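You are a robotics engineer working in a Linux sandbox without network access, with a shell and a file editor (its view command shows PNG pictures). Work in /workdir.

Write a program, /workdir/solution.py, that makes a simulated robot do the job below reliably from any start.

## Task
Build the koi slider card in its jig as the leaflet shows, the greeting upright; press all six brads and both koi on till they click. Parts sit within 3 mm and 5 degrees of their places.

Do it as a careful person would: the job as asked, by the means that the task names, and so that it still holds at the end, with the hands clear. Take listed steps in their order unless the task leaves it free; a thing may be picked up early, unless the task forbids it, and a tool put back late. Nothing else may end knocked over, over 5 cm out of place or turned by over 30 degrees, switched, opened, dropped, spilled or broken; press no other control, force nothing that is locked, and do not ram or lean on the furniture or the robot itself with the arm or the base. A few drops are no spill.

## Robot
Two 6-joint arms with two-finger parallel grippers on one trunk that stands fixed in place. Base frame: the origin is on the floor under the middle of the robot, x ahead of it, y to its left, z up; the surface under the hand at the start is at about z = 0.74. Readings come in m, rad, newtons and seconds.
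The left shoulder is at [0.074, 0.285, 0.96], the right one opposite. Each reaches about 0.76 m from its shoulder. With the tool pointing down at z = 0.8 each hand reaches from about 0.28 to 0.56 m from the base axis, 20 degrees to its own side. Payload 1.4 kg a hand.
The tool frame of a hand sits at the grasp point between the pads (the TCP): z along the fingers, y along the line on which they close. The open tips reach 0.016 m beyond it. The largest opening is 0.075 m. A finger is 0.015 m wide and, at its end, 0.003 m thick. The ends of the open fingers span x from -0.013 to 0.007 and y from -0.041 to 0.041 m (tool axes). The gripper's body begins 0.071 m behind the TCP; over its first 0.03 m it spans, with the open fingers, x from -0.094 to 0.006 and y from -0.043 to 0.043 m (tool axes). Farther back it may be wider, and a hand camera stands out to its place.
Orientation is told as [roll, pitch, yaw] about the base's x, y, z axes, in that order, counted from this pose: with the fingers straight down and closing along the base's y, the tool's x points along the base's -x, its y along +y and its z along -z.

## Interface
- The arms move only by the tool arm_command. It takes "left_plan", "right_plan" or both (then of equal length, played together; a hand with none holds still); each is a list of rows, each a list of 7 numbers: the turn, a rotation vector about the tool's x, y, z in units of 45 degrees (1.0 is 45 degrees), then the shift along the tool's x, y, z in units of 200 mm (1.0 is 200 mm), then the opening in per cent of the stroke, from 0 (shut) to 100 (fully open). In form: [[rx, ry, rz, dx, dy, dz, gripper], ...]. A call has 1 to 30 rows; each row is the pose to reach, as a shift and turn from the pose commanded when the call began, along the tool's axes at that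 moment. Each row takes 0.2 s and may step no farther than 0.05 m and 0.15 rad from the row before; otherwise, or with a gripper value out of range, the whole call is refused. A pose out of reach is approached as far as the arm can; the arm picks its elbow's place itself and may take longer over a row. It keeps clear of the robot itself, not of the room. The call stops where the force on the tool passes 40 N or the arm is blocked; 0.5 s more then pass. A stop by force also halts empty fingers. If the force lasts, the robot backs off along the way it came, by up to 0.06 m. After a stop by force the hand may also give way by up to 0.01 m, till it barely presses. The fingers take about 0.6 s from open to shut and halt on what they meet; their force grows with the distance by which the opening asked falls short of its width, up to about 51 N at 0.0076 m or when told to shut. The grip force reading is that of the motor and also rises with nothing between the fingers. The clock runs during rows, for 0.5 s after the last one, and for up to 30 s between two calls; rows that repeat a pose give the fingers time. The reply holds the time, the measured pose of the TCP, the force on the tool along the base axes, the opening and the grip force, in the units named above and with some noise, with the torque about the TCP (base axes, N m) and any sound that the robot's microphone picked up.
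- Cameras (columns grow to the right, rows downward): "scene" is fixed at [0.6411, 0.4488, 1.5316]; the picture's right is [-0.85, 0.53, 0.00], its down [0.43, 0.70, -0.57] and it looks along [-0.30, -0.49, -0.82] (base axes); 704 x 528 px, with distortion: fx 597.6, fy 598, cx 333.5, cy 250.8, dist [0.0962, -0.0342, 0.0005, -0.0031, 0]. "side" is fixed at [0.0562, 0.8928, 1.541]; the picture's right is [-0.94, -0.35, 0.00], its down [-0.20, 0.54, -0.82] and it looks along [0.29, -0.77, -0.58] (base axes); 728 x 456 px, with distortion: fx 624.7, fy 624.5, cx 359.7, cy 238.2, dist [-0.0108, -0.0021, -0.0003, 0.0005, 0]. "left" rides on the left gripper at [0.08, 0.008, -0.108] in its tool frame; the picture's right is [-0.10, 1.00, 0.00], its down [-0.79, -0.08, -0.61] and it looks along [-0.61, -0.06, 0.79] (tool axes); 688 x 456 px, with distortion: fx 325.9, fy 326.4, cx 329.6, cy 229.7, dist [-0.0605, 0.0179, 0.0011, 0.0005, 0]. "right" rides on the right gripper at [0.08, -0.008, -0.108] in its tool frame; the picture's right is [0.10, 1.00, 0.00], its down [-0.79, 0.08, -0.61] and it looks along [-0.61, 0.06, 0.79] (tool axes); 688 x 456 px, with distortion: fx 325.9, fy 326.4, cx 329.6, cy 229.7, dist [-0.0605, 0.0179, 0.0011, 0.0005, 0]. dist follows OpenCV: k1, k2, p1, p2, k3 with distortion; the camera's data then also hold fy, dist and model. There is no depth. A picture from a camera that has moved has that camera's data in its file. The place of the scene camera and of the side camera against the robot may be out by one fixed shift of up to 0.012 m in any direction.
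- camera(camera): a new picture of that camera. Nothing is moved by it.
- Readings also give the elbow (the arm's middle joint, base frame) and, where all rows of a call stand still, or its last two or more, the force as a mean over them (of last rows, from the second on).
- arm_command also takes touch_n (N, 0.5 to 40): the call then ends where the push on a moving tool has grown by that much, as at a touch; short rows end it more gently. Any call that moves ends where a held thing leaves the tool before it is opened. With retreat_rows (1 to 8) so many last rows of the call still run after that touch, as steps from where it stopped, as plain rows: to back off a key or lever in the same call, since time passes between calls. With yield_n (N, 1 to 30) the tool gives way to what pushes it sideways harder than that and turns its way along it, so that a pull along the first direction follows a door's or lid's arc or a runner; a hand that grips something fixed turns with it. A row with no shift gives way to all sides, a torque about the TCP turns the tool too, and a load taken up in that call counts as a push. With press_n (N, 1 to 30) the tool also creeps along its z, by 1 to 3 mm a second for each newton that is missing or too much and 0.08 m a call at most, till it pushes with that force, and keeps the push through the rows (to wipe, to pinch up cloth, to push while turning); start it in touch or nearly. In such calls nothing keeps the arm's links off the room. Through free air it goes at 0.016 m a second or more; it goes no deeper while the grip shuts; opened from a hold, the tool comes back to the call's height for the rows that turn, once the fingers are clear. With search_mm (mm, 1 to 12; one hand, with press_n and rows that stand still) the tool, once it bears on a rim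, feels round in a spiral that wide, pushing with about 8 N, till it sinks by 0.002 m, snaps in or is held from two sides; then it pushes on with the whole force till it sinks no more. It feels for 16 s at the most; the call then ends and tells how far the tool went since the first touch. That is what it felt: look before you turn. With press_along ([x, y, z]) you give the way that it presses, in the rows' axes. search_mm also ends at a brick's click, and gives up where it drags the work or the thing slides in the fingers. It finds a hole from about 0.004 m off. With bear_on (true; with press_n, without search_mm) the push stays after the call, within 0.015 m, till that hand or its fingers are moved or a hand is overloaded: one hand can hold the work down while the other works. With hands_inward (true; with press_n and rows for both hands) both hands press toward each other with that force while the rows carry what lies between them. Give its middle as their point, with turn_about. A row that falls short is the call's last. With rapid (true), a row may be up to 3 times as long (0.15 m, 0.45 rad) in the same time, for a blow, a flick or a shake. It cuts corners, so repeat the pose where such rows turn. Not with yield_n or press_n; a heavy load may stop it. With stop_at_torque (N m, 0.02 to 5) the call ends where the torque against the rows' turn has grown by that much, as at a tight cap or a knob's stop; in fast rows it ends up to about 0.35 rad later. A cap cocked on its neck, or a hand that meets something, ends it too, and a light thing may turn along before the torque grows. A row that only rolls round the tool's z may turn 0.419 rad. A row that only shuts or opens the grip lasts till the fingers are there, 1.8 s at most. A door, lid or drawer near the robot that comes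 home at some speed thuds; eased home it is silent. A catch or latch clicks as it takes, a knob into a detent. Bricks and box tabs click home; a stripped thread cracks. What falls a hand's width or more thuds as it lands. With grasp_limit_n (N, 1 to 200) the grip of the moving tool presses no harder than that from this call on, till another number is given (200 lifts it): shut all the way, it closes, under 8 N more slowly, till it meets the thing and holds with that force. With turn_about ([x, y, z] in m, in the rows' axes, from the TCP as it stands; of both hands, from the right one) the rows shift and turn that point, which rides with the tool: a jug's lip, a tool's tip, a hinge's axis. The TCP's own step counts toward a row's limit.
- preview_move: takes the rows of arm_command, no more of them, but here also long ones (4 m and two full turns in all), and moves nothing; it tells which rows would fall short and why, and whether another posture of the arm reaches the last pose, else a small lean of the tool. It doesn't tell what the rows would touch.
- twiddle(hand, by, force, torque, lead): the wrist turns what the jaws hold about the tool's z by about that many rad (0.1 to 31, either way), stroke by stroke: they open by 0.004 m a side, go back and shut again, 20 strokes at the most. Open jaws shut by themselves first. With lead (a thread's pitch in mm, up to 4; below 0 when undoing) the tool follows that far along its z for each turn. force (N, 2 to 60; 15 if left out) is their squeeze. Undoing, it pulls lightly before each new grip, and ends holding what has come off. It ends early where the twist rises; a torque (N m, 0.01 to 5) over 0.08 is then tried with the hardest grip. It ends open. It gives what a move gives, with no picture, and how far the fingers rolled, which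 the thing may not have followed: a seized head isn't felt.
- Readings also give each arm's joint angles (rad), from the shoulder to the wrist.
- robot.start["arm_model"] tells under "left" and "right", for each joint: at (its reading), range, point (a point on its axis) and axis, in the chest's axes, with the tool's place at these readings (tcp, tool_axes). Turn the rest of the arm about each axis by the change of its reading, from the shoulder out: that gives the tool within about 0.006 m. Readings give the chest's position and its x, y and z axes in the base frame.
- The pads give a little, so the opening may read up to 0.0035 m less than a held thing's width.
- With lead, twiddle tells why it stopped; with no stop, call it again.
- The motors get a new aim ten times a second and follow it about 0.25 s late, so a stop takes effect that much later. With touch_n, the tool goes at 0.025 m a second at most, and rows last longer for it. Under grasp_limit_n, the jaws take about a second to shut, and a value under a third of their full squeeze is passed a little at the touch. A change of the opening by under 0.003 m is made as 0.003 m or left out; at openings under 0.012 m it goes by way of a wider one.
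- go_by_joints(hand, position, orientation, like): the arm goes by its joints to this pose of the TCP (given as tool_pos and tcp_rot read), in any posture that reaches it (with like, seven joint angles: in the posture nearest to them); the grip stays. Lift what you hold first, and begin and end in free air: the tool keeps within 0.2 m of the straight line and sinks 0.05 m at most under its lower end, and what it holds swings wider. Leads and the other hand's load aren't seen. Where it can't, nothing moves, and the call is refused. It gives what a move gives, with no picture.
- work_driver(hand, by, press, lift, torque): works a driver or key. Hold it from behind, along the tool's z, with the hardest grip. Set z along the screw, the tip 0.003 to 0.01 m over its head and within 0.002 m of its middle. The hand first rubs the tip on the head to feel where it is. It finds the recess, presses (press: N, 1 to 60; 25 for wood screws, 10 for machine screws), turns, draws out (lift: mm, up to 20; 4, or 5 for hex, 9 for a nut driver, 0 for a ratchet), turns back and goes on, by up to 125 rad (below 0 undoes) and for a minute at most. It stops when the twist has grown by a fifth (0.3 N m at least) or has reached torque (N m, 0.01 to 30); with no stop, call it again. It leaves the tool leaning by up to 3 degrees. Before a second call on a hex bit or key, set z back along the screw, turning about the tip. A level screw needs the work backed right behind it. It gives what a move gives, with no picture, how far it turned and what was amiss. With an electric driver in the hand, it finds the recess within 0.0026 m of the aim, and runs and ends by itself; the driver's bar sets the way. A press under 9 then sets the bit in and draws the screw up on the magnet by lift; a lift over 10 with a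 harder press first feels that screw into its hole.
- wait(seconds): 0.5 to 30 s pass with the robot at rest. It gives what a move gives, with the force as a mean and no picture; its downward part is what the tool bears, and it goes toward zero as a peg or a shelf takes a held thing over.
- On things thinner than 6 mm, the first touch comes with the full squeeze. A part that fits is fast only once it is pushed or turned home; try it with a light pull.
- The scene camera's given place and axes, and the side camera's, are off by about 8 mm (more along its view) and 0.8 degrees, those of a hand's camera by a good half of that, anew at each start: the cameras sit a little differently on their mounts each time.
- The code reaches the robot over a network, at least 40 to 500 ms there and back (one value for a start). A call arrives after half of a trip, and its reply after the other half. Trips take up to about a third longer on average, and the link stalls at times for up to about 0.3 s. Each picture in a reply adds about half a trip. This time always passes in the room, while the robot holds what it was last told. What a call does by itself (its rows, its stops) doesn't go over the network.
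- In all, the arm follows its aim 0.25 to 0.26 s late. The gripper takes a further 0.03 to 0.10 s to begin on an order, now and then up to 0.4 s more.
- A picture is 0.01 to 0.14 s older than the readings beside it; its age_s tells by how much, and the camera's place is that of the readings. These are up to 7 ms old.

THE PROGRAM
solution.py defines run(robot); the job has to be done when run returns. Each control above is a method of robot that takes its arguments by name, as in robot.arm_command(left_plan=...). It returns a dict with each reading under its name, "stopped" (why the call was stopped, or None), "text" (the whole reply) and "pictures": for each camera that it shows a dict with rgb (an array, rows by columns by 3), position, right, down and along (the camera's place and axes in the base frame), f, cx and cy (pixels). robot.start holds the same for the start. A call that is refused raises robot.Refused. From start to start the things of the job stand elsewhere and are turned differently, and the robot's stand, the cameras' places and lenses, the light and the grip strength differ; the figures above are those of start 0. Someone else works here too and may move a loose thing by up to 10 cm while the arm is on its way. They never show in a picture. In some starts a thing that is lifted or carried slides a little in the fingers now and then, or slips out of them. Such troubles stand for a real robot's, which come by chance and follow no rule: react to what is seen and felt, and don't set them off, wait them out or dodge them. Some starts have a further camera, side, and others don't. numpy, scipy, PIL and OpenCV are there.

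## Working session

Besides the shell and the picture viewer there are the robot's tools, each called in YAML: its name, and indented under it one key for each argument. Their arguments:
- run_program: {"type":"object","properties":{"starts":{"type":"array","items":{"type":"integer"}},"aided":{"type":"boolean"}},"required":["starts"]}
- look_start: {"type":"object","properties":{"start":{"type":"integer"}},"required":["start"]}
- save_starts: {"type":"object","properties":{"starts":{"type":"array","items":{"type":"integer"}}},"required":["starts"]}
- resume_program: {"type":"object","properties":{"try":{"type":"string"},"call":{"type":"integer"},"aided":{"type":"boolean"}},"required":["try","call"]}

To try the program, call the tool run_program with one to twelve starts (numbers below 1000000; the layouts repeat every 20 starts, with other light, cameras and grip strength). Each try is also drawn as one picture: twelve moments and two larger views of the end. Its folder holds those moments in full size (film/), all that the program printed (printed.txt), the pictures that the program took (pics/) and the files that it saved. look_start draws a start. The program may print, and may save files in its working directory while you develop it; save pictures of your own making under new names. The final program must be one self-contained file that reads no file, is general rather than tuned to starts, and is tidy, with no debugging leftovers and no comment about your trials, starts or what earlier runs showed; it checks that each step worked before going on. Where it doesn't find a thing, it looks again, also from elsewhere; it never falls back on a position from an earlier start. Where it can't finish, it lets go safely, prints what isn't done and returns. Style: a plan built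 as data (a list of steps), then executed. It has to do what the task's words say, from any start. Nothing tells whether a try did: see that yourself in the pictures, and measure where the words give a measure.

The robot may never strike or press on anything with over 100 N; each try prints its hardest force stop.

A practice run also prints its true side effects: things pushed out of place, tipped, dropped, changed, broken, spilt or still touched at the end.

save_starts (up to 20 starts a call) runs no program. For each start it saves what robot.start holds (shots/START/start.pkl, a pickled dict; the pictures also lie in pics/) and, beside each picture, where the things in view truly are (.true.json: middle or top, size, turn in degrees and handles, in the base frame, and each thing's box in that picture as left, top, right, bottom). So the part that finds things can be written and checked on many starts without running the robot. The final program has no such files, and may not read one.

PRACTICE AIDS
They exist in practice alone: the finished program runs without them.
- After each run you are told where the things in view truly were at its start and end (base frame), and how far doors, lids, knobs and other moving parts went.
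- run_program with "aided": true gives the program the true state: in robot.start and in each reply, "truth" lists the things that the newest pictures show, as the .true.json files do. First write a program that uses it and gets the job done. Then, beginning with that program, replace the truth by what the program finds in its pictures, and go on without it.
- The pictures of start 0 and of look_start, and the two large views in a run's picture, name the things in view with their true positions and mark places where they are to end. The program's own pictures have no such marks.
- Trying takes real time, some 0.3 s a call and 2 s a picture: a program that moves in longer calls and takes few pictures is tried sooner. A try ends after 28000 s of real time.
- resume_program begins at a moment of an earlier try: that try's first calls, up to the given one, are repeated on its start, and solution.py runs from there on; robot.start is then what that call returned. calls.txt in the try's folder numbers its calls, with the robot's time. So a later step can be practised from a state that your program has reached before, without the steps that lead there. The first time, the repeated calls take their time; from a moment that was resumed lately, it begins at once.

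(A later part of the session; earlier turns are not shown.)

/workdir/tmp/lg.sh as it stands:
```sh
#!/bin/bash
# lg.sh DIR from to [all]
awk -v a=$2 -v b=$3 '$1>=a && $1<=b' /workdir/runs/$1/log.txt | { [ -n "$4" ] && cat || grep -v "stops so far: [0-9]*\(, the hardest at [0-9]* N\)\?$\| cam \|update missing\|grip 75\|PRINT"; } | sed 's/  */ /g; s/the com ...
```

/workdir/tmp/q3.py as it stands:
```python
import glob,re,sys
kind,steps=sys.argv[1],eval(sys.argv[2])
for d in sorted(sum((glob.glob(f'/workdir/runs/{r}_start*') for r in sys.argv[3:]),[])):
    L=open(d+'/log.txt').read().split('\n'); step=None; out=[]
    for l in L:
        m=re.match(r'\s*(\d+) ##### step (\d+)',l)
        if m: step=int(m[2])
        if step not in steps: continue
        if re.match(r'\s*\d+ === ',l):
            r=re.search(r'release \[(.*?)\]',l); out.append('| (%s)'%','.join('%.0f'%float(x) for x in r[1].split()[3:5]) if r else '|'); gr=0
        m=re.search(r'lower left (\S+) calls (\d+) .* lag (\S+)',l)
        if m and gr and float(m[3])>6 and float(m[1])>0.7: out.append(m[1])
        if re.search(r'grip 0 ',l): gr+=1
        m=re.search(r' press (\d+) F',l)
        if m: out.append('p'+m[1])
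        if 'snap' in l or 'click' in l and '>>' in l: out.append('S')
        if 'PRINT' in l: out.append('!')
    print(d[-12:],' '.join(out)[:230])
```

```bash
cd /workdir/tmp; for s in 241 242 251 250; do echo == $s; grep -n "#####\|PRINT\| press \|=== " ../runs/046_start$s/log.txt | sed -n '/step 17/,$p' | cut -d: -f2- | sed 's/  */ /g' | cut -c1-170 | head -24; done
```

```text
== 241
757 ##### step 17 koi on the far slider
764 === koi left at [-90.5 -190.8 8 0 0 0.7] SEAT cost 0.43 grip [-90.5 -190.9 30.1 0 -20 -89.3] seat [23 -2.5 10.5 0 0 0] release [23 -2.7 32.6 0 -20 -90] 0.5s
794 press 16 F [0.1, -0.1, 0.4] tool [24.1 -3.8 32.3 -0.2 -19.9 -91.1] w 21.4
795 press 21 F [-4.8, 1.6, 4.0] tool [23 -2.9 30.6 -0.6 -19.8 -91.1] w 21.4
809 ##### step 18 koi on the near slider
816 === koi left at [-89.7 -291.5 8 0 0 0] SEAT cost 1.12 grip [-89.7 -287.3 29.5 0 -40 -90] seat [-21.1 0.9 10.5 0 0 0] release [-21.1 5.1 32 0 -40 -90] 1.6s
885 press 16 F [-1.5, -0.6, 1.8] tool [-17.5 0.9 35.4 0.7 -41.2 -90.7] w 21.4
886 press 21 F [-1.8, 0.7, 2.6] tool [-18.9 1.7 35.2 0.5 -41.3 -90.7] w 21.4
887 press 26 F [-0.1, -0.4, 4.2] tool [-19.9 3.1 34.8 0.1 -41.5 -90.6] w 21.4
888 press 30 F [3.5, 0.2, 1.9] tool [-20.8 2.8 34.9 -0.2 -41.6 -90.6] w 21.4
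889 PRINT press koi on the near slider: the koi does not click
915 === koi left at [-140 -140 0 0 0 0] SEAT cost 0.10 grip [-140 -144 20.5 0 0 -90] seat [-24 -4.1 10.5 0 0 0] release [-24 -8.1 31 0 0 -90] 0.3s
946 press 16 F [0.2, -0.6, 1.5] tool [-24.2 -7.7 28.4 -0.4 0 -90.2] w 21.4
947 press 21 F [-1.9, 1.8, 1.9] tool [-24.2 -7.5 28.1 -0.6 -0.3 -90.4] w 21.4
948 press 26 F [0.4, -1.3, 3.0] tool [-24 -7.4 28 -0.7 -0.5 -90.7] w 21.4
949 press 30 F [-1.3, 0.5, 2.9] tool [-24.4 -7.4 27.9 -0.7 -0.5 -91] w 21.4
950 PRINT press koi on the near slider: the koi does not click
976 === koi left at [-140 -140 0 0 0 0] SEAT cost 0.43 grip [-140 -140.2 22.1 0 -20 -90] seat [-24 -1.8 10.5 0 0 0] release [-24 -1.9 32.6 0 -20 -90] 0.6s
978 PRINT press koi on the near slider: the koi is not where it was
994 === koi left at [-162.9 -84.6 0 0 0 -7.6] SEAT cost 0.44 grip [-162.9 -84.7 22.1 0 -20 -97.6] seat [-24 -1.8 10.5 0 0 0] release [-24 -1.9 32.6 0 -20 -90] 0.5s
1025 press 16 F [-1.3, -0.6, 1.6] tool [-24 -1.7 31.9 -0.4 -19.9 -91.6] w 21.4
1026 press 21 F [-0.5, -0.3, 2.1] tool [-24.4 -1.6 30.9 -0.3 -20.1 -92.1] w 21.4
1038 ##### step 19 koi on the far slider
1044 ##### step 20 koi on the near slider
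== 242
770 ##### step 17 koi on the far slider
776 === koi right at [-89.9 -190 8 0 0 2] SEAT cost 0.12 grip [-89.7 -194 28.5 0 0 92] seat [21.1 -0.6 10.5 0 0 0] release [21.1 -4.6 31 0 0 90] 0.3s
812 press 16 F [-0.1, 0.6, 0.2] tool [23.8 -4.6 31.2 0.1 0.2 90.9] w 21.6
813 press 21 F [-0.2, 1.1, 1.5] tool [22.8 -5 29.7 0.1 0.1 91] w 21.6
819 ##### step 18 koi on the near slider
825 === koi right at [-90.2 -290.9 8 0 0 0.4] SEAT cost 0.13 grip [-90.2 -294.9 28.5 0 0 90.4] seat [-23.4 -1.1 10.5 0 0 0] release [-23.4 -5.1 31 0 0 90] 0.3s
860 press 16 F [0.2, -0.5, 0.8] tool [-23 -6.1 30.4 0.1 0.5 89.4] w 21.6
861 press 21 F [-0.2, 0.1, 0.9] tool [-22.6 -5.8 30.4 0.2 0.2 89.5] w 21.6
862 press 26 F [-2.9, -1.2, 1.9] tool [-22.1 -6.4 30.3 0.3 0.2 89.5] w 21.6
863 press 30 F [-0.3, 0.1, 0.7] tool [-22.1 -5.6 30.3 0.5 0.2 89.7] w 21.6
864 PRINT press koi on the near slider: the koi does not click
890 === koi left at [-105 140 0 0 0 0] SEAT cost 0.31 grip [-105 137.8 21.6 0 -10 -90] seat [-21 1.6 10.5 0 0 0] release [-21 -0.6 32.1 0 -10 -90] 0.3s
928 press 16 F [1.3, -0.8, 2.8] tool [-19.5 -1.7 32.3 0.5 -10.4 -90.5] w 21.4
929 press 21 F [-0.4, 0.1, 1.1] tool [-20.6 -1.7 31.1 0.4 -10.4 -90.6] w 21.4
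939 ##### step 19 koi on the far slider
946 ##### step 20 koi on the near slider
== 251
760 ##### step 17 koi on the far slider
763 === koi right at [-90.5 -291.5 8 0 0 1.3] SEAT cost 0.47 grip [-90.2 -301.5 30 0 30 -88.7] seat [21 0.8 10.5 0 0 0] release [21 -9.2 32.5 0 30 -90] 0.6s
815 press 16 F [-2.4, 0.7, 0.9] tool [22.6 -8.4 32.6 -0.1 30.7 -90.3] w 21.4
816 press 21 F [1.4, 0.1, 2.3] tool [20.5 -9.2 31.2 -0.5 30.2 -90.7] w 21.4
828 ##### step 18 koi on the near slider
835 === koi right at [-90.3 -190.9 8 0 0 0] SEAT cost 0.33 grip [-90.2 -194.9 28.5 0 0 -90] seat [-22.2 -1.3 10.5 0 0 0] release [-22.2 -5.3 31 0 0 -90] 0.4s
869 press 16 F [-2.7, -1.0, 0.1] tool [-21.4 -5.3 31.7 -0.5 0 -90.3] w 21.4
870 press 21 F [0.0, -1.2, 1.0] tool [-23.1 -6.6 30.6 -0.8 -0.6 -90.6] w 21.4
871 press 26 F [-3.4, -2.0, 0.7] tool [-23.4 -8.6 30.5 -1.2 -1 -90.9] w 21.4
872 press 30 F [0.9, 0.0, 2.1] tool [-23.9 -9.1 30.4 -1.3 -1 -91.1] w 21.4
873 PRINT press koi on the near slider: the koi does not click
901 === koi right at [-140 -70 0 0 0 0] SEAT cost 0.37 grip [-140 -77.8 22.1 0 20 -90] seat [-22.7 -3.1 10.5 0 0 0] release [-22.7 -10.9 32.6 0 20 -90] 0.6s
937 press 16 F [0.5, 0.5, 1.1] tool [-21.6 -8.7 34 -0.2 20.5 -90.3] w 21.3
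938 press 21 F [0.4, 0.3, 0.2] tool [-22.7 -9.4 32.8 -0.4 20 -90.6] w 21.3
944 ##### step 19 koi on the far slider
950 ##### step 20 koi on the near slider
== 250
869 ##### step 17 koi on the far slider
872 === koi left at [-90.2 -190.7 8 0 0 0.7] SEAT cost 1.04 grip [-91.8 -190.9 28.7 6.4 -19.9 -91.5] seat [20.1 -2.2 10.5 0 0 0] release [18.4 -2.4 31.2 6.4 -19.9 -92.2] 
926 press 16 F [1.3, -0.3, 0.9] tool [18.4 -2.1 29 7.1 -19.9 -91.3] w 21.7
927 press 21 F [1.4, 0.0, 1.7] tool [17.2 -1.8 29.1 7.5 -20.3 -91.3] w 21.7
928 press 26 F [4.5, -1.8, 0.6] tool [16.9 -1.8 29.5 7.7 -20.5 -91.6] w 21.7
929 press 30 F [-4.4, 1.0, 2.7] tool [16.5 -1.4 28.8 8.1 -21 -91.7] w 21.7
930 PRINT press koi on the far slider: the koi does not click
954 === koi left at [-140 -140 0 0 0 0] SEAT cost 0.99 grip [-143.8 -137 21.1 0 -20 0] seat [20.3 0.5 10.5 0 0 0] release [16.5 3.5 31.6 0 -20 0] 2.0s
990 press 16 F [-6.1, 2.3, 0.3] tool [18 3.7 32.2 -0.1 -20.7 -0.5] w 49.8
991 press 21 F [1.4, -0.5, 1.2] tool [14.8 5.4 31.5 0.2 -20.3 -0.5] w 49.8
1006 ##### step 18 koi on the near slider
1013 === koi right at [-90 -291.3 8 0 0 0.6] SEAT cost 1.24 grip [-89.9 -303.5 29.5 0 -40 90.6] seat [-23.1 0.6 10.5 0 0 0] release [-23.1 -11.7 32 0 -40 90] 1.6s
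1025 PRINT press koi on the near slider: the grip on the koi failed
1035 === koi right at [-90.2 -291 8.1 0 0 0.5] SEAT cost 1.50 grip [-90.1 -303.2 29.6 0 -40 90.5] seat [-23.7 0 10.5 0 0 0] release [-23.7 -12.2 32 0 -40 90] 2.0s
1037 PRINT press koi on the near slider: the koi is not where it was
1051 === koi right at [-93.6 -270.1 8 0 0 8.8] SEAT cost 1.14 grip [-91.7 -282.2 29.4 0 -40 98.8] seat [-23.8 0.3 10.5 0 0 0] release [-23.8 -11.9 32 0 -40 90] 1.3s
1053 PRINT press koi on the near slider: the koi is not where it was
1067 === koi left at [-94.2 -270 8 0 0 9.2] SEAT cost 1.23 grip [-94.9 -265.8 29.4 0 -40 -80.8] seat [-23.7 0.1 10.5 0 0 0] release [-23.7 4.3 32 0 -40 -90] 1.8s
1071 PRINT press koi on the near slider: the koi is not where it was
1106 === koi right at [-96.9 -269 8 0 0 14.2] SET DOWN cost 0.13 grip [-95.9 -272.8 28.5 0 0 104.2] seat [-140 -140 0 0 0 0] release [-140 -144 20.5 0 0 90] 3.3s
1108 PRINT press koi on the near slider: the koi is not where it was
1124 === koi right at [-94.3 -269.8 8 0 0 9.6] SET DOWN cost 0.26 grip [-94.3 -269.9 30.1 0 20 99.6] seat [-140 -140 0 0 0 0] release [-140 -140.2 22.1 0 20 90] 2.2s
1135 PRINT press koi on the near slider: the grip on the koi failed
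1145 === koi right at [-93.6 -271.7 7.8 0 0 8.6] SET DOWN cost 0.45 grip [-92.5 -279.4 29.8 0 -20 98.6] seat [-140 -140 0 0 0 0] release [-140 -147.8 22.1 0 -20 90] 3.2s
```

```bash
cd /workdir/tmp; cat x_job.py; cat q4.py
```

```text
OFF=None
def tru(part):
    if not REC.truth: return ''
    global OFF
    if OFF is None:
        c=[t for t in REC.start['truth'] if 'banner' in t['name']] or None
        if c is None: return ''
        OFF=np.array(c[0]['centre'])*1000-(-160,245,11.5)
    key={'strip':'strip','mint band':'mint','teal band':'teal','blue band':'blue'}.get(part.kind,part.kind)
    c=part.corners(); loc=put(inv(part.pose),c); mid=put(part.pose,(loc.min(0)+loc.max(0))/2)
    ts=[t for t in REC.truth if key in t['name']]
    if not ts: return ''
    t=min(ts,key=lambda t:norm(np.array(t['centre'])*1000-OFF-mid)); d=np.array(t['centre'])*1000-OFF-mid
    return '' if norm(d)>30 else 'TRUE-est %s %s'%(f6(d),'y%.0f t%.0f'%(t.get('yaw',0),t.get('tilt',0)))
def wrap(cls,name,after,before=None):
    f=getattr(cls,name)
    def g(self,*a,**k):
        b=before(self,*a,**k) if before else None
        r=f(self,*a,**k); after(self,r,b,*a,**k); return r
    setattr(cls,name,g)
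DEPTH=[0]
def _b(self,*a,**k): DEPTH[0]+=1
def _a(self,r,b,view): DEPTH[0]-=1; log('  update missing',self.missing())
wrap(Scene,'update',_a,_b)
def _a(self,r,b,part,step): DEPTH[0]-=1; log('  located',r,part.kind,p6(part.pose),tru(part))
wrap(Job,'locate',_a,_b)
def _a(self,r,b,view,part,doubt,reaches):
    if not DEPTH[0]: log('  fit',part.kind,'seen',r.seen,'sup %.2f'%r.support,p6(part.pose),'moved',f6(gap(b,part.pose)),tru(part))
wrap(Scene,'fit_part',_a,lambda s,v,p,d,r:p.pose)
wrap(Arm,'lower',lambda s,r,b,g,*a,**k:log('  lower left %.1f'%r,'calls',REC.n-b,'miss',f6(gap(s.tool,g)),'lag %.1f'%gap(s.command,s.reading)[2],'Fz',s.push),lambda *a,**k:REC.n)
wrap(Arm,'press',lambda s,r,b,p,f:log('  press',f,'F',s.reply[s.side+'_force'],'tool',p6(s.tool@DOWN),'w %.1f'%s.width))
wrap(Arm,'grip',lambda s,r,b,o,**k:log('  grip',o,'width %.1f'%s.width,'force',s.reply[s.side+'_grasp_force']))
_cm=next_move
def next_move(scene,parts,seats,*a,**k):
    t=time.process_time(); m=_cm(scene,parts,seats,*a,**k)
    if m is None: log('=== no move',parts[0].kind)
    else: log('===',m.part.kind,m.arm.side,'at',p6(m.part.pose),m.action.upper(),'cost %.2f'%m.cost,'grip',p6(m.part.pose@m.hold@DOWN),'seat',p6(m.seat),'release',p6(m.seat@m.hold@DOWN),'%.1fs'%(time.process_time()-t))
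    return m
_init=Job.__init__
def _i(self,robot):
    global S
    S=self; _init(self,robot)
Job.__init__=_i
def _a(s,r,b,*a):
    for t in s.loose if not a else []: log('   known',t.kind,p6(t.pose),t.seen,tru(t))
wrap(Scene,'survey',_a)
STATES={}
class _P(pickle.Pickler):
    def persistent_id(s,o):
        if isinstance(o,Recorder): return 'robot'
        if isinstance(o,type) and o.__name__ in('Job','Arm','Thing','Move'): return o.__name__
    def reducer_override(s,o):
        if type(o).__name__ in('Job','Arm','Thing','Move'): return (copyreg._reconstructor,(type(o),object,None),o.__dict__)
        return NotImplemented
class _U(pickle.Unpickler):
    def persistent_load(s,p): return REC if p=='robot' else globals()[p]
import io,copyreg,zlib,base64
def _b(self,step):
    keep=[a.reply for a in self.arms]
    for a in self.arms: a.reply={k:v for k,v in a.reply.items() if k not in('pictures','truth')}
    b=io.BytesIO(); _P(b).dump((self,OFF)); STATES[PLAN.index(step)]=(REC.n,b.getvalue()); log('##### step',PLAN.index(step),step.kind,step.where)
    for a,r in zip(self.arms,keep): a.reply=r
    if type(REC.r).__name__!='Replay': pickle.dump(STATES,open('states.pkl','wb'))
wrap(Job,'do',lambda *a:None,_b)
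def resumed(robot):
    global S,OFF
    S,OFF=_U(io.BytesIO(zlib.decompress(base64.b64decode(BLOB)))).load()
    for t in S.things[1:]: t.solids=SHAPES[t.kind]
    pass
    for step in PLAN[FIRST:LAST]:
        if not S.do(step): print('not done',step); break
_print=print
def print(*a): log('PRINT',*a)
_run=run
def run(robot): dev(robot,resumed if 'BLOB' in globals() else _run)

wrap(Arm,'sweep',lambda s,r,b,g:log('  sweep miss',f6(gap(s.tool,g)),'F',s.reply[s.side+'_force']))
import pickle,sys,numpy as np
d,a,b=sys.argv[1],int(sys.argv[2]),int(sys.argv[3]); keys=sys.argv[4].split(',')
st,C=pickle.load(open(f'/workdir/runs/{d}/rec.pkl','rb'))
off=np.array([t for t in st['truth'] if 'banner' in t['name']][0]['centre'])*1000-(-160,245,11.5)
for i in range(a-1,b):
    n,kw,r=C[i]; s='left' if 'left_plan' in kw else 'right'
    T=[(t['name'].split()[-1],np.array(t['centre'])*1000-off,t.get('yaw'),t.get('tilt')) for t in r.get('truth') or [] if any(k in t['name'] for k in keys)]
    T=[t for t in T if (abs(t[1][0])<70 and abs(t[1][1])<95) or len(sys.argv)>5]
    if n!='camera': print(i+1,len(kw.get(s+'_plan',[])),'F',r[s+'_force'],'w%.1f'%(r[s+'_width']*1000),' '.join('%s(%.0f,%.0f,%.1f y%.0f t%.0f)'%(t[0],*t[1],t[2] or 0,t[3] or 0) for t in T),r.get('heard') or '')
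```

```bash
cd /workdir/tmp; python3 q4.py 046_start242 848 868 koi,slider | cut -c1-220; echo; python3 q4.py 046_start251 858 876 koi,slider | cut -c1-220; echo;  python3 q4.py 046_start241 936 952 koi,slider | cut -c1-220
```

```text
848 3 F [0.3, 1.0, 0.8] w21.8 slider(-23,-1,9.5 y95 t0) slider(22,1,9.5 y-105 t0) koi(22,3,15.5 y-90 t0) koi(-23,2,27.5 y-90 t1) 
849 3 F [0.1, 0.2, -0.3] w21.8 slider(-23,-1,9.5 y95 t0) slider(22,1,9.5 y-105 t0) koi(22,3,15.5 y-90 t0) koi(-24,2,25.5 y-90 t0) 
850 3 F [0.4, 0.1, 0.8] w21.8 slider(-23,-1,9.5 y95 t0) slider(22,1,9.5 y-105 t0) koi(22,3,15.5 y-90 t0) koi(-22,2,23.5 y-90 t0) 
851 3 F [0.0, 0.5, 0.4] w21.8 slider(-23,-1,9.5 y95 t0) slider(22,1,9.5 y-105 t0) koi(22,3,15.5 y-90 t0) koi(-23,2,21.5 y-90 t0) 
852 3 F [0.1, 0.0, 0.7] w21.8 slider(-24,-1,10.5 y95 t1) slider(22,1,9.5 y-105 t0) koi(22,3,15.5 y-90 t0) koi(-24,2,19.5 y-90 t1) 
853 3 F [-1.6, -0.7, 1.2] w21.8 slider(-23,-1,9.5 y95 t1) slider(22,1,9.5 y-105 t0) koi(22,3,15.5 y-90 t0) koi(-23,2,17.5 y-90 t1) 
854 3 F [-0.8, -1.2, 0.7] w21.8 slider(-24,-1,9.5 y95 t0) slider(22,1,9.5 y-105 t0) koi(22,3,15.5 y-90 t0) koi(-23,2,16.5 y-90 t1) 
855 3 F [-1.6, -0.5, 1.6] w21.8 slider(-23,-1,9.5 y95 t0) slider(22,1,9.5 y-105 t0) koi(22,3,15.5 y-90 t0) koi(-23,2,16.5 y-90 t1) 
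856 3 F [-0.3, 0.6, 1.9] w21.8 slider(-23,-1,9.5 y95 t0) slider(22,1,9.5 y-105 t0) koi(22,3,15.5 y-90 t0) koi(-23,2,16.5 y-90 t1) 
857 3 F [-0.1, -1.3, 3.5] w21.8 slider(-23,-1,9.5 y95 t0) slider(22,1,9.5 y-105 t0) koi(22,3,15.5 y-90 t0) koi(-23,2,16.5 y-90 t1) 
858 3 F [0.3, -0.3, 3.8] w21.8 slider(-23,-1,9.5 y95 t0) slider(22,1,9.5 y-105 t0) koi(22,3,15.5 y-90 t0) koi(-23,2,16.5 y-90 t1) 
859 1 F [0.1, 0.8, 4.4] w21.6 slider(-23,-1,9.5 y95 t0) slider(22,1,9.5 y-105 t0) koi(22,3,15.5 y-90 t0) koi(-23,2,16.5 y-90 t0) 
860 25 F [0.2, -0.5, 0.8] w21.6 slider(-23,-1,9.5 y95 t0) slider(22,1,9.5 y-105 t0) koi(22,3,15.5 y-90 t0) koi(-23,2,16.5 y-90 t0) 
861 25 F [-0.2, 0.1, 0.9] w21.6 slider(-23,0,9.5 y95 t0) slider(22,1,9.5 y-105 t0) koi(22,3,15.5 y-90 t0) koi(-23,3,17.5 y-90 t0) 
862 25 F [-2.9, -1.2, 1.9] w21.6 slider(-23,0,9.5 y95 t0) slider(22,1,9.5 y-105 t0) koi(22,3,15.5 y-90 t0) koi(-23,3,16.5 y-90 t0) 
863 25 F [-0.3, 0.1, 0.7] w21.6 slider(-23,0,9.5 y94 t0) slider(22,1,9.5 y-105 t0) koi(22,3,15.5 y-90 t0) koi(-23,3,16.5 y-90 t0) 
864 2 F [-1.3, 0.3, 0.0] w21.6 slider(-21,2,9.5 y93 t0) slider(22,1,9.5 y-105 t0) koi(22,3,15.5 y-90 t0) koi(-21,4,18.5 y-90 t0) 
865 5 F [0.6, 1.0, -1.4] w21.6 slider(-21,2,9.5 y93 t0) slider(22,1,9.5 y-105 t0) koi(22,3,15.5 y-90 t0) koi(-21,4,30.5 y-90 t0) 
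866 3 F [2.2, 1.5, -0.7] w21.6 slider(-21,2,9.5 y93 t0) slider(22,1,9.5 y-105 t0) koi(22,3,15.5 y-90 t0) koi(-20,5,45.5 y-90 t0) 
867 9 F [-0.2, -0.8, 0.1] w21.6 slider(-21,2,9.5 y93 t0) slider(22,1,9.5 y-105 t0) koi(22,3,15.5 y-90 t0) 

859 3 F [0.0, -0.1, 0.9] w21.7 slider(-23,-1,9.5 y75 t0) slider(22,2,9.5 y48 t0) koi(-22,3,28.5 y-91 t1) koi(22,4,15.5 y-91 t0) 
860 3 F [0.1, -0.8, -0.5] w21.7 slider(-23,-1,9.5 y75 t0) slider(22,2,9.5 y48 t0) koi(-22,3,27.5 y-91 t1) koi(22,4,15.5 y-91 t0) 
861 3 F [0.1, -0.1, 0.1] w21.7 slider(-23,-1,9.5 y75 t0) slider(22,2,9.5 y48 t0) koi(-21,3,25.5 y-91 t1) koi(22,4,15.5 y-91 t0) 
862 3 F [-0.5, 0.1, 0.4] w21.7 slider(-23,-1,9.5 y75 t0) slider(22,2,9.5 y48 t0) koi(-23,2,22.5 y-91 t1) koi(22,4,15.5 y-91 t0) 
863 3 F [-0.3, -0.1, -0.8] w21.7 slider(-23,-1,9.5 y75 t0) slider(22,2,9.5 y48 t0) koi(-23,2,20.5 y-91 t1) koi(22,4,15.5 y-91 t0) 
864 3 F [0.4, 1.0, 0.3] w21.7 slider(-23,-1,9.5 y75 t0) slider(22,2,9.5 y48 t0) koi(-22,3,19.5 y-91 t1) koi(22,4,15.5 y-91 t0) 
865 3 F [-1.2, -0.8, 0.7] w21.7 slider(-22,0,9.5 y75 t0) slider(22,2,9.5 y48 t0) koi(-22,3,19.5 y-91 t1) koi(22,4,15.5 y-91 t0) 
866 3 F [0.0, -0.5, 1.5] w21.7 slider(-22,0,9.5 y75 t0) slider(22,2,9.5 y48 t0) koi(-21,3,16.5 y-91 t0) koi(22,4,15.5 y-91 t0) 
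867 3 F [-0.9, -0.7, 1.8] w21.7 slider(-22,0,9.5 y75 t0) slider(22,2,9.5 y48 t0) koi(-21,3,16.5 y-91 t0) koi(22,4,15.5 y-91 t0) 
868 1 F [-0.4, -0.5, 1.2] w21.4 slider(-21,1,9.5 y75 t0) slider(22,2,9.5 y48 t0) koi(-21,4,16.5 y-91 t0) koi(22,4,15.5 y-91 t0) 
869 25 F [-2.7, -1.0, 0.1] w21.4 slider(-22,0,9.5 y75 t0) slider(22,2,9.5 y48 t0) koi(-21,3,18.5 y-91 t1) koi(22,4,15.5 y-91 t0) 
870 25 F [0.0, -1.2, 1.0] w21.4 slider(-23,-1,9.5 y75 t1) slider(22,2,9.5 y48 t0) koi(-23,1,17.5 y-91 t1) koi(22,4,15.5 y-91 t0) 
871 25 F [-3.4, -2.0, 0.7] w21.4 slider(-24,-2,9.5 y75 t2) slider(22,2,9.5 y48 t0) koi(-24,1,17.5 y-91 t2) koi(22,4,15.5 y-91 t0) 
872 25 F [0.9, 0.0, 2.1] w21.4 slider(-24,-2,9.5 y75 t2) slider(22,2,9.5 y48 t0) koi(-24,0,17.5 y-91 t2) koi(22,4,15.5 y-91 t0) 
873 3 F [1.1, 1.0, -1.2] w21.4 slider(-24,-3,10.5 y75 t1) slider(22,2,9.5 y48 t0) koi(-24,0,18.5 y-91 t2) koi(22,4,15.5 y-91 t0) 
874 5 F [-4.2, -1.6, -0.8] w21.4 slider(-24,-3,9.5 y75 t0) slider(22,2,9.5 y48 t0) koi(-25,0,30.5 y-91 t2) koi(22,4,15.5 y-91 t0) 
875 3 F [0.6, 1.0, -0.3] w21.4 slider(-24,-3,9.5 y75 t0) slider(22,2,9.5 y48 t0) koi(-25,0,46.5 y-91 t2) koi(22,4,15.5 y-91 t0) 
876 13 F [1.1, 0.3, -0.8] w21.4 slider(-24,-3,9.5 y75 t0) slider(22,2,9.5 y48 t0) koi(22,4,15.5 y-91 t0) 

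937 3 F [-1.5, 0.5, 0.2] w21.6 slider(22,-1,9.5 y-91 t0) slider(-24,-5,9.5 y80 t0) koi(22,2,15.5 y-91 t0) koi(-23,-1,28.5 y-90 t0) 
938 3 F [-0.5, 0.1, 0.4] w21.6 slider(22,-1,9.5 y-91 t0) slider(-24,-5,9.5 y80 t0) koi(22,2,15.5 y-91 t0) koi(-22,-1,27.5 y-90 t0) 
939 3 F [0.7, 0.6, -0.6] w21.6 slider(22,-1,9.5 y-91 t0) slider(-24,-5,9.5 y80 t0) koi(22,2,15.5 y-91 t0) koi(-23,-1,24.5 y-90 t0) 
940 3 F [-1.4, 1.7, 0.3] w21.6 slider(22,-1,9.5 y-91 t0) slider(-24,-5,9.5 y80 t0) koi(22,2,15.5 y-91 t0) koi(-24,0,21.5 y-90 t0) 
941 3 F [0.2, 0.0, -0.3] w21.6 slider(22,-1,9.5 y-91 t0) slider(-24,-4,9.5 y80 t0) koi(22,2,15.5 y-91 t0) koi(-23,-1,20.5 y-90 t0) 
942 3 F [-1.2, -0.1, 0.1] w21.6 slider(22,-1,9.5 y-91 t0) slider(-24,-4,9.5 y80 t0) koi(22,2,15.5 y-91 t0) koi(-23,-1,19.5 y-90 t0) 
943 3 F [-1.0, -0.3, 0.7] w21.6 slider(22,-1,9.5 y-91 t0) slider(-23,-4,9.5 y80 t0) koi(22,2,15.5 y-91 t0) koi(-23,-1,17.5 y-90 t0) 
944 3 F [0.1, 0.0, 2.4] w21.6 slider(22,-1,9.5 y-91 t0) slider(-23,-4,9.5 y80 t0) koi(22,2,15.5 y-91 t0) koi(-23,-1,17.5 y-90 t0) 
945 1 F [-1.1, 0.2, 0.6] w21.4 slider(22,-1,9.5 y-91 t0) slider(-23,-4,9.5 y80 t0) koi(22,2,15.5 y-91 t0) koi(-23,-1,17.5 y-90 t0) 
946 25 F [0.2, -0.6, 1.5] w21.4 slider(22,-1,9.5 y-91 t0) slider(-24,-3,9.5 y80 t0) koi(22,2,15.5 y-91 t0) koi(-24,-1,17.5 y-91 t0) 
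947 25 F [-1.9, 1.8, 1.9] w21.4 slider(22,-1,9.5 y-91 t0) slider(-24,-3,9.5 y80 t0) koi(22,2,15.5 y-91 t0) koi(-24,-1,17.5 y-91 t1) 
948 25 F [0.4, -1.3, 3.0] w21.4 slider(22,-1,9.5 y-91 t0) slider(-24,-3,9.5 y80 t0) koi(22,2,15.5 y-91 t0) koi(-24,-1,17.5 y-91 t1) 
949 25 F [-1.3, 0.5, 2.9] w21.4 slider(22,-1,9.5 y-91 t0) slider(-24,-3,9.5 y80 t0) koi(22,2,15.5 y-91 t0) koi(-24,-1,17.5 y-91 t1) 
950 3 F [-0.3, -0.3, -0.1] w21.4 slider(22,-1,9.5 y-91 t0) slider(-24,-3,9.5 y80 t0) koi(22,2,15.5 y-91 t0) koi(-24,0,17.5 y-92 t1) 
951 5 F [-0.3, 0.2, -0.7] w21.4 slider(22,-1,9.5 y-91 t0) slider(-24,-2,9.5 y81 t0) koi(22,2,15.5 y-91 t0) koi(-26,1,23.5 y-92 t1) 
952 3 F [-0.6, 0.8, -1.1] w21.4 slider(22,-1,9.5 y-91 t0) slider(-24,-2,9.5 y81 t0) koi(22,2,15.5 y-91 t0) koi(-28,2,42.5 y-92 t1) 
```

```bash
cd /workdir/tmp; ./lg.sh 046_start242 825 866; ./lg.sh 046_start251 835 875
```

```text
825 located True slider [-23.4 -1.1 3 0 0 0] T [0.4 0.1 0] y95 t0
825 === koi right at [-90.2 -290.9 8 0 0 0.4] SEAT cost 0.13 grip [-90.2 -294.9 28.5 0 0 90.4] seat [-23.4 -1.1 10.5 0 0 0] release [-23.4 -5.1 31 0 0
827 fit koi seen 120 sup 0.89 [-90.1 -291 8 0 0 -0.2] mv [0.1 -0.1 0 0 0 -9.8] T [0.1 0 -0.1] y-90 t0
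829 lower left 0.0 calls 2 miss [0.7 -0.7 0 -2 -2.5 -4.9] lag 1.6 Fz 0.1
830 fit koi seen 120 sup 0.93 [-90.1 -291 8.1 0 0 -0.2] mv [0 0 0.1 0 0 -0.9] T [0.1 0 -0.1] y-90 t0
835 lower left -1.0 calls 5 miss [0.7 0.2 1 8 1.9 0.7] lag 1.6 Fz -0.2
836 grip 0 width 21.8 force 27.8
837 fit koi seen 120 sup 0.93 [-90.4 -291 9.2 0 0 0.2] mv [-0.3 0 0.1 0.1 0 6.5] T [-0.6 0.1 -0.2] y-90 t0
841 fit koi seen 146 sup 0.67 [-22.3 -0.8 44.2 0.4 -0.4 0.2] mv [0 -0.1 -0.1 0.2 0.1 1.5] T [0.4 -0.1 -0.2] y-90 t0
846 lower left -0.7 calls 5 miss [0.1 0.2 0.7 2.1 -2.3 -1.2] lag 4.6 Fz 0.6
847 fit koi seen 141 sup 0.68 [-23.8 -1.3 25.4 -0.1 0.2 0.1] mv [0 0 0.1 0.4 0 0.6] T [0.8 0.4 0.6] y-90 t1
858 lower left 1.4 calls 11 miss [-0.3 0 -1.4 1.5 -0.8 -1.6] lag 12.1 Fz 3.8
859 grip 0 width 21.6 force 56.6
860 press 16 F [0.2, -0.5, 0.8] tool [-23 -6.1 30.4 0.1 0.5 89.4] w 21.6
861 press 21 F [-0.2, 0.1, 0.9] tool [-22.6 -5.8 30.4 0.2 0.2 89.5] w 21.6
862 press 26 F [-2.9, -1.2, 1.9] tool [-22.1 -6.4 30.3 0.3 0.2 89.5] w 21.6
863 press 30 F [-0.3, 0.1, 0.7] tool [-22.1 -5.6 30.3 0.5 0.2 89.7] w 21.6
835 located True slider [-22.2 -1.3 3 0 0 0] T [-0.8 0.3 0] y75 t0
835 === koi right at [-90.3 -190.9 8 0 0 0] SEAT cost 0.33 grip [-90.2 -194.9 28.5 0 0 -90] seat [-22.2 -1.3 10.5 0 0 0] release [-22.2 -5.3 31 0 0 -9
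838 fit koi seen 120 sup 0.96 [-90.2 -191.3 8.1 0 0 -0.3] mv [0.1 -0.4 0.1 0 0 -6.3] T [0.2 0.3 -0.1] y-91 t0
841 lower left -0.7 calls 3 miss [0.8 0.5 0.7 2.1 -3.9 4.9] lag 4.5 Fz 0.1
842 fit koi seen 120 sup 0.96 [-90.3 -191.1 8.2 0 0 -0.1] mv [-0.1 0.1 0 -0.1 0 3.1] T [0.3 0.2 -0.2] y-91 t0
846 lower left 0.2 calls 4 miss [-0.4 0.1 -0.2 0.5 0.9 1] lag 4.8 Fz -0.3
847 grip 0 width 21.7 force 28.9
848 fit koi seen 102 sup 0.96 [-90.8 -190.7 8.8 0 0 0.3] mv [-0.5 0.4 -0.3 -0.1 0 8.2] T [-0.2 0.8 0.2] y-90 t1
852 fit koi seen 145 sup 0.81 [-21.2 -1.4 47.5 0.2 -0.4 0.1] mv [0 0.1 0 -0.2 0 1.2] T [0.3 0.5 0.5] y-91 t0
857 lower left -1.1 calls 5 miss [1.1 0.3 1.1 2.2 -1.7 -3] lag 4.9 Fz 0.6
858 fit koi seen 132 sup 0.86 [-23.3 -1.3 24.6 -0.1 0.1 0.1] mv [0 0.1 0 -0.3 -0.1 -1.3] T [0.3 0.3 0.4] y-91 t1
867 lower left 0.6 calls 9 miss [-1 -0.6 -0.6 -3.1 7.8 -0.4] lag 10.2 Fz 1.8
868 grip 0 width 21.4 force 57.4
869 press 16 F [-2.7, -1.0, 0.1] tool [-21.4 -5.3 31.7 -0.5 0 -90.3] w 21.4
870 press 21 F [0.0, -1.2, 1.0] tool [-23.1 -6.6 30.6 -0.8 -0.6 -90.6] w 21.4
871 press 26 F [-3.4, -2.0, 0.7] tool [-23.4 -8.6 30.5 -1.2 -1 -90.9] w 21.4
872 press 30 F [0.9, 0.0, 2.1] tool [-23.9 -9.1 30.4 -1.3 -1 -91.1] w 21.4
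```

```bash
cd /workdir/runs; ls -d 0[34]* | tr '\n' ' '; echo; cd ../tmp; OMP_NUM_THREADS=1 python3 q3.py brad '(11,12,13,14,15,16)' 046 | cut -c1-250; for d in ../runs/039_start*; do sed -n '/step 17/,$p' $d/log.txt | grep " press \|snap" | sed 's/  */ /g; s/tool.*//; s/>>.*snap.*/SNAP/' | cut -d' ' -f2- | tr '\n' ' ' | cut -c1-300; echo; done
```

```text
030_start11 031_start100 031_start102 031_start108 031_start110 031_start112 031_start113 031_start114 031_start115 031_start116 031_start117 031_start118 031_start119 032_start110 033_start110 034_start103 034_start110 035_start117 036_start118 037_start121 037_start122 037_start124 037_start125 037_start127 037_start129 037_start130 037_start131 037_start132 037_start134 037_start137 037_start138 038_start3 039_start140 039_start141 039_start144 039_start147 039_start148 039_start150 039_start153 039_start155 039_start156 039_start159 040_start3 041_start163 041_start166 041_start183 041_start186 042_start183 043_start203 043_start206 043_start223 043_start226 044_start0 044_start5 045_start206 046_start240 046_start241 046_start242 046_start243 046_start244 046_start245 046_start246 046_start247 046_start248 046_start249 046_start250 046_start251 
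046_start240 | (0,-20) S p16 | (0,0) S p16 | (0,20) 0.9 S p16 | (0,0) | (0,0) S p16 | (0,-30) 1.0 p16 S p21 | (0,5) | (0,0) | (0,0) 1.8 S p16
046_start241 | (0,0) S p16 | (0,10) S p16 | (0,0) S p16 | (0,-20) S p16 | (0,-30) 1.0 p16 S p21 | (0,-45) | (0,-5) | (0,-52) | (0,0) | (0,0) 1.3 S p16
046_start242 | (0,0) | (0,0) S p16 | (0,10) S p16 | (0,10) S p16 | (0,10) 0.9 S p16 | (0,30) 1.1 S p16 | (0,15) | (0,15) ! | (0,0) | (0,0) 1.6 S p16
046_start243 | (0,-40) 1.2 S p16 | (0,-30) 0.8 S p16 | (0,-40) S p16 | (0,-30) 0.8 S p16 | (0,-50) | (0,20) | (0,20) 2.0 S p16 | (-46,-10) | (14,-44) | (14,-44) | (0,0) | (0,-47) | (0,-5) | (0,0) S p16
046_start244 | (0,40) S p16 | (0,-30) 1.0 S p16 | (0,-30) S p16 | (0,10) 0.9 S p16 | (0,30) S p16 | (0,-40) | (0,0) | (0,0) 1.4 S p16
046_start245 | (0,20) S p16 | (0,10) S p16 | (0,0) p16 p21 p26 p30 ! | (0,0) | (0,0) 0.8 S p16 | (0,0) 1.0 S p16 | (0,10) S p16 | (0,27) | (0,37) | (0,37) | (0,0) | (0,0) 1.8 S p16
046_start246 | (0,-30) 0.9 S p16 | (0,-40) S p16 | (0,-20) 0.8 S p16 | (0,-40) 1.3 S p16 | (0,-45) | (0,0) | (0,-47) | (0,-5) | (0,0) 1.4 S p16 | (-51,-24) | (-44,-22) | (-44,-22) | (27,-42) | (27,-42) ! | (27,-42) | (27,-42) ! | (27,-42) | (2
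046_start247 | (0,0) | (0,0) S p16 | (0,20) 1.1 S p16 | (0,0) S p16 | (0,0) 1.7 S p16 | (0,10) 1.3 S p16 | (0,-52) | (0,-5) | (0,-42) | (0,0) | (0,-20) S p16
046_start248 | (0,-30) S p16 | (0,40) S p16 | (0,20) S p16 | (0,10) 1.1 S p16 | (0,-40) 1.1 S p16 | (0,-5) | (0,0) | (0,0) 0.9 S p16
046_start249 | (0,0) S p16 | (0,30) S p16 | (0,0) S p16 | (0,10) S p16 | (0,-45) | (0,-45) ! | (0,-40) | (0,-40) p16 p21 p26 p30 ! | (0,0) | (0,0) 1.7 S p16 | (0,10) | (0,5) | (0,0) 1.6 S p16
046_start250 | (0,-20) S p16 | (0,-30) 5.9 1.1 S p16 | (0,0) 1.8 S p16 | (0,20) S p16 | (0,-45) | (0,0) | (0,0) S p16 | (0,-50) | (0,-42) | (0,37) | (0,0) | (0,10) 1.1 S p16
046_start251 | (0,-40) 0.9 S p16 | (0,-20) 1.5 p16 S p21 | (0,30) 1.1 S p16 | (0,0) 0.8 p16 S p21 | (0,20) 1.6 S p16 | (0,-40) ! | (0,-40) | (0,-40) 1.3 S p16
press 10 F [-1.0, 0.3, 9.9]  press 14 F [-1.1, -0.1, 14.4]  press 17 F [0.3, -0.2, 18.0]  SNAP press 20 F [-0.4, -1.5, 20.1]  press 10 F [0.5, 0.4, 10.6]  press 14 F [-0.4, 1.4, 13.8]  SNAP press 17 F [0.6, 0.1, 17.0]  

press 10 F [0.8, 0.0, 8.3]  press 14 F [-1.2, 1.3, 12.5]  press 17 F [-1.0, 0.7, 14.6]  SNAP press 20 F [1.3, 0.4, 18.2]  press 10 F [1.0, 0.7, 10.2]  press 14 F [0.7, 0.7, 13.5]  SNAP press 17 F [-0.6, -0.8, 18.9]  

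press 10 F [-2.5, -1.2, 9.6]  press 14 F [-1.2, -0.5, 13.2]  SNAP press 10 F [2.2, 0.7, 8.9]  press 14 F [-0.8, 0.1, 13.2]  press 17 F [-1.3, -0.4, 15.5]  SNAP press 20 F [-0.9, -0.4, 18.3]  

press 10 F [-0.8, -0.3, 10.4]  press 14 F [-2.8, -2.0, 13.8]  SNAP press 17 F [0.4, -0.8, 17.4]  press 10 F [-0.8, 0.4, 9.2]  press 14 F [-0.9, -0.3, 14.3]  SNAP press 17 F [3.1, 1.9, 15.6]  

press 10 F [-1.4, 0.4, 10.4]  press 14 F [-0.5, 0.1, 13.1]  press 17 F [0.8, 0.1, 17.4]  SNAP press 10 F [3.1, 1.1, 8.0]  press 14 F [0.4, 0.6, 12.7]  press 17 F [0.3, -0.1, 15.0]  SNAP press 20 F [0.2, -0.4, 17.3]  

press 10 F [-0.1, -0.8, 9.2]  press 14 F [0.1, -1.4, 12.8]  press 17 F [2.2, -1.5, 16.2]  SNAP press 20 F [-0.3, 0.5, 18.8]  PRINT press koi on the near slider: the grip on the koi failed PRINT press koi on the near slider: the koi is not where it was PRINT press koi on the near slider: the koi is n

press 10 F [-0.9, 0.0, 8.4]  press 14 F [-0.3, 1.0, 13.1]  SNAP press 17 F [0.3, -0.9, 17.1]  press 10 F [0.4, 0.7, 9.9]  press 14 F [-0.9, 0.8, 13.5]  press 17 F [1.9, 0.2, 16.7]  SNAP press 20 F [-1.5, 0.5, 19.2]  

press 10 F [0.1, 1.2, 10.0]  press 14 F [-2.8, -3.1, 14.2]  press 17 F [-1.3, -1.0, 17.0]  SNAP press 20 F [-1.5, -0.8, 19.5]  press 10 F [-1.3, -0.2, 8.5]  press 14 F [1.2, 1.4, 15.2]  press 17 F [-1.0, -1.0, 17.7]  SNAP press 20 F [-0.3, -0.3, 18.3]  

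press 10 F [-1.1, 1.7, 8.5]  press 14 F [0.1, 0.4, 13.5]  press 17 F [-1.1, 0.8, 16.7]  SNAP press 20 F [-0.3, 0.2, 19.5]  press 10 F [0.2, -0.5, 9.1]  press 14 F [0.4, 0.4, 13.4]  SNAP press 17 F [2.3, 0.7, 17.0]  

press 10 F [4.9, -1.4, 9.5]  press 14 F [1.2, -0.8, 14.1]  SNAP press 17 F [0.1, -0.4, 17.2]  press 10 F [2.2, 0.1, 10.4]  press 14 F [0.2, -0.7, 13.5]  press 17 F [0.4, -0.1, 16.4]  SNAP press 20 F [-0.7, -0.4, 21.2]  
```

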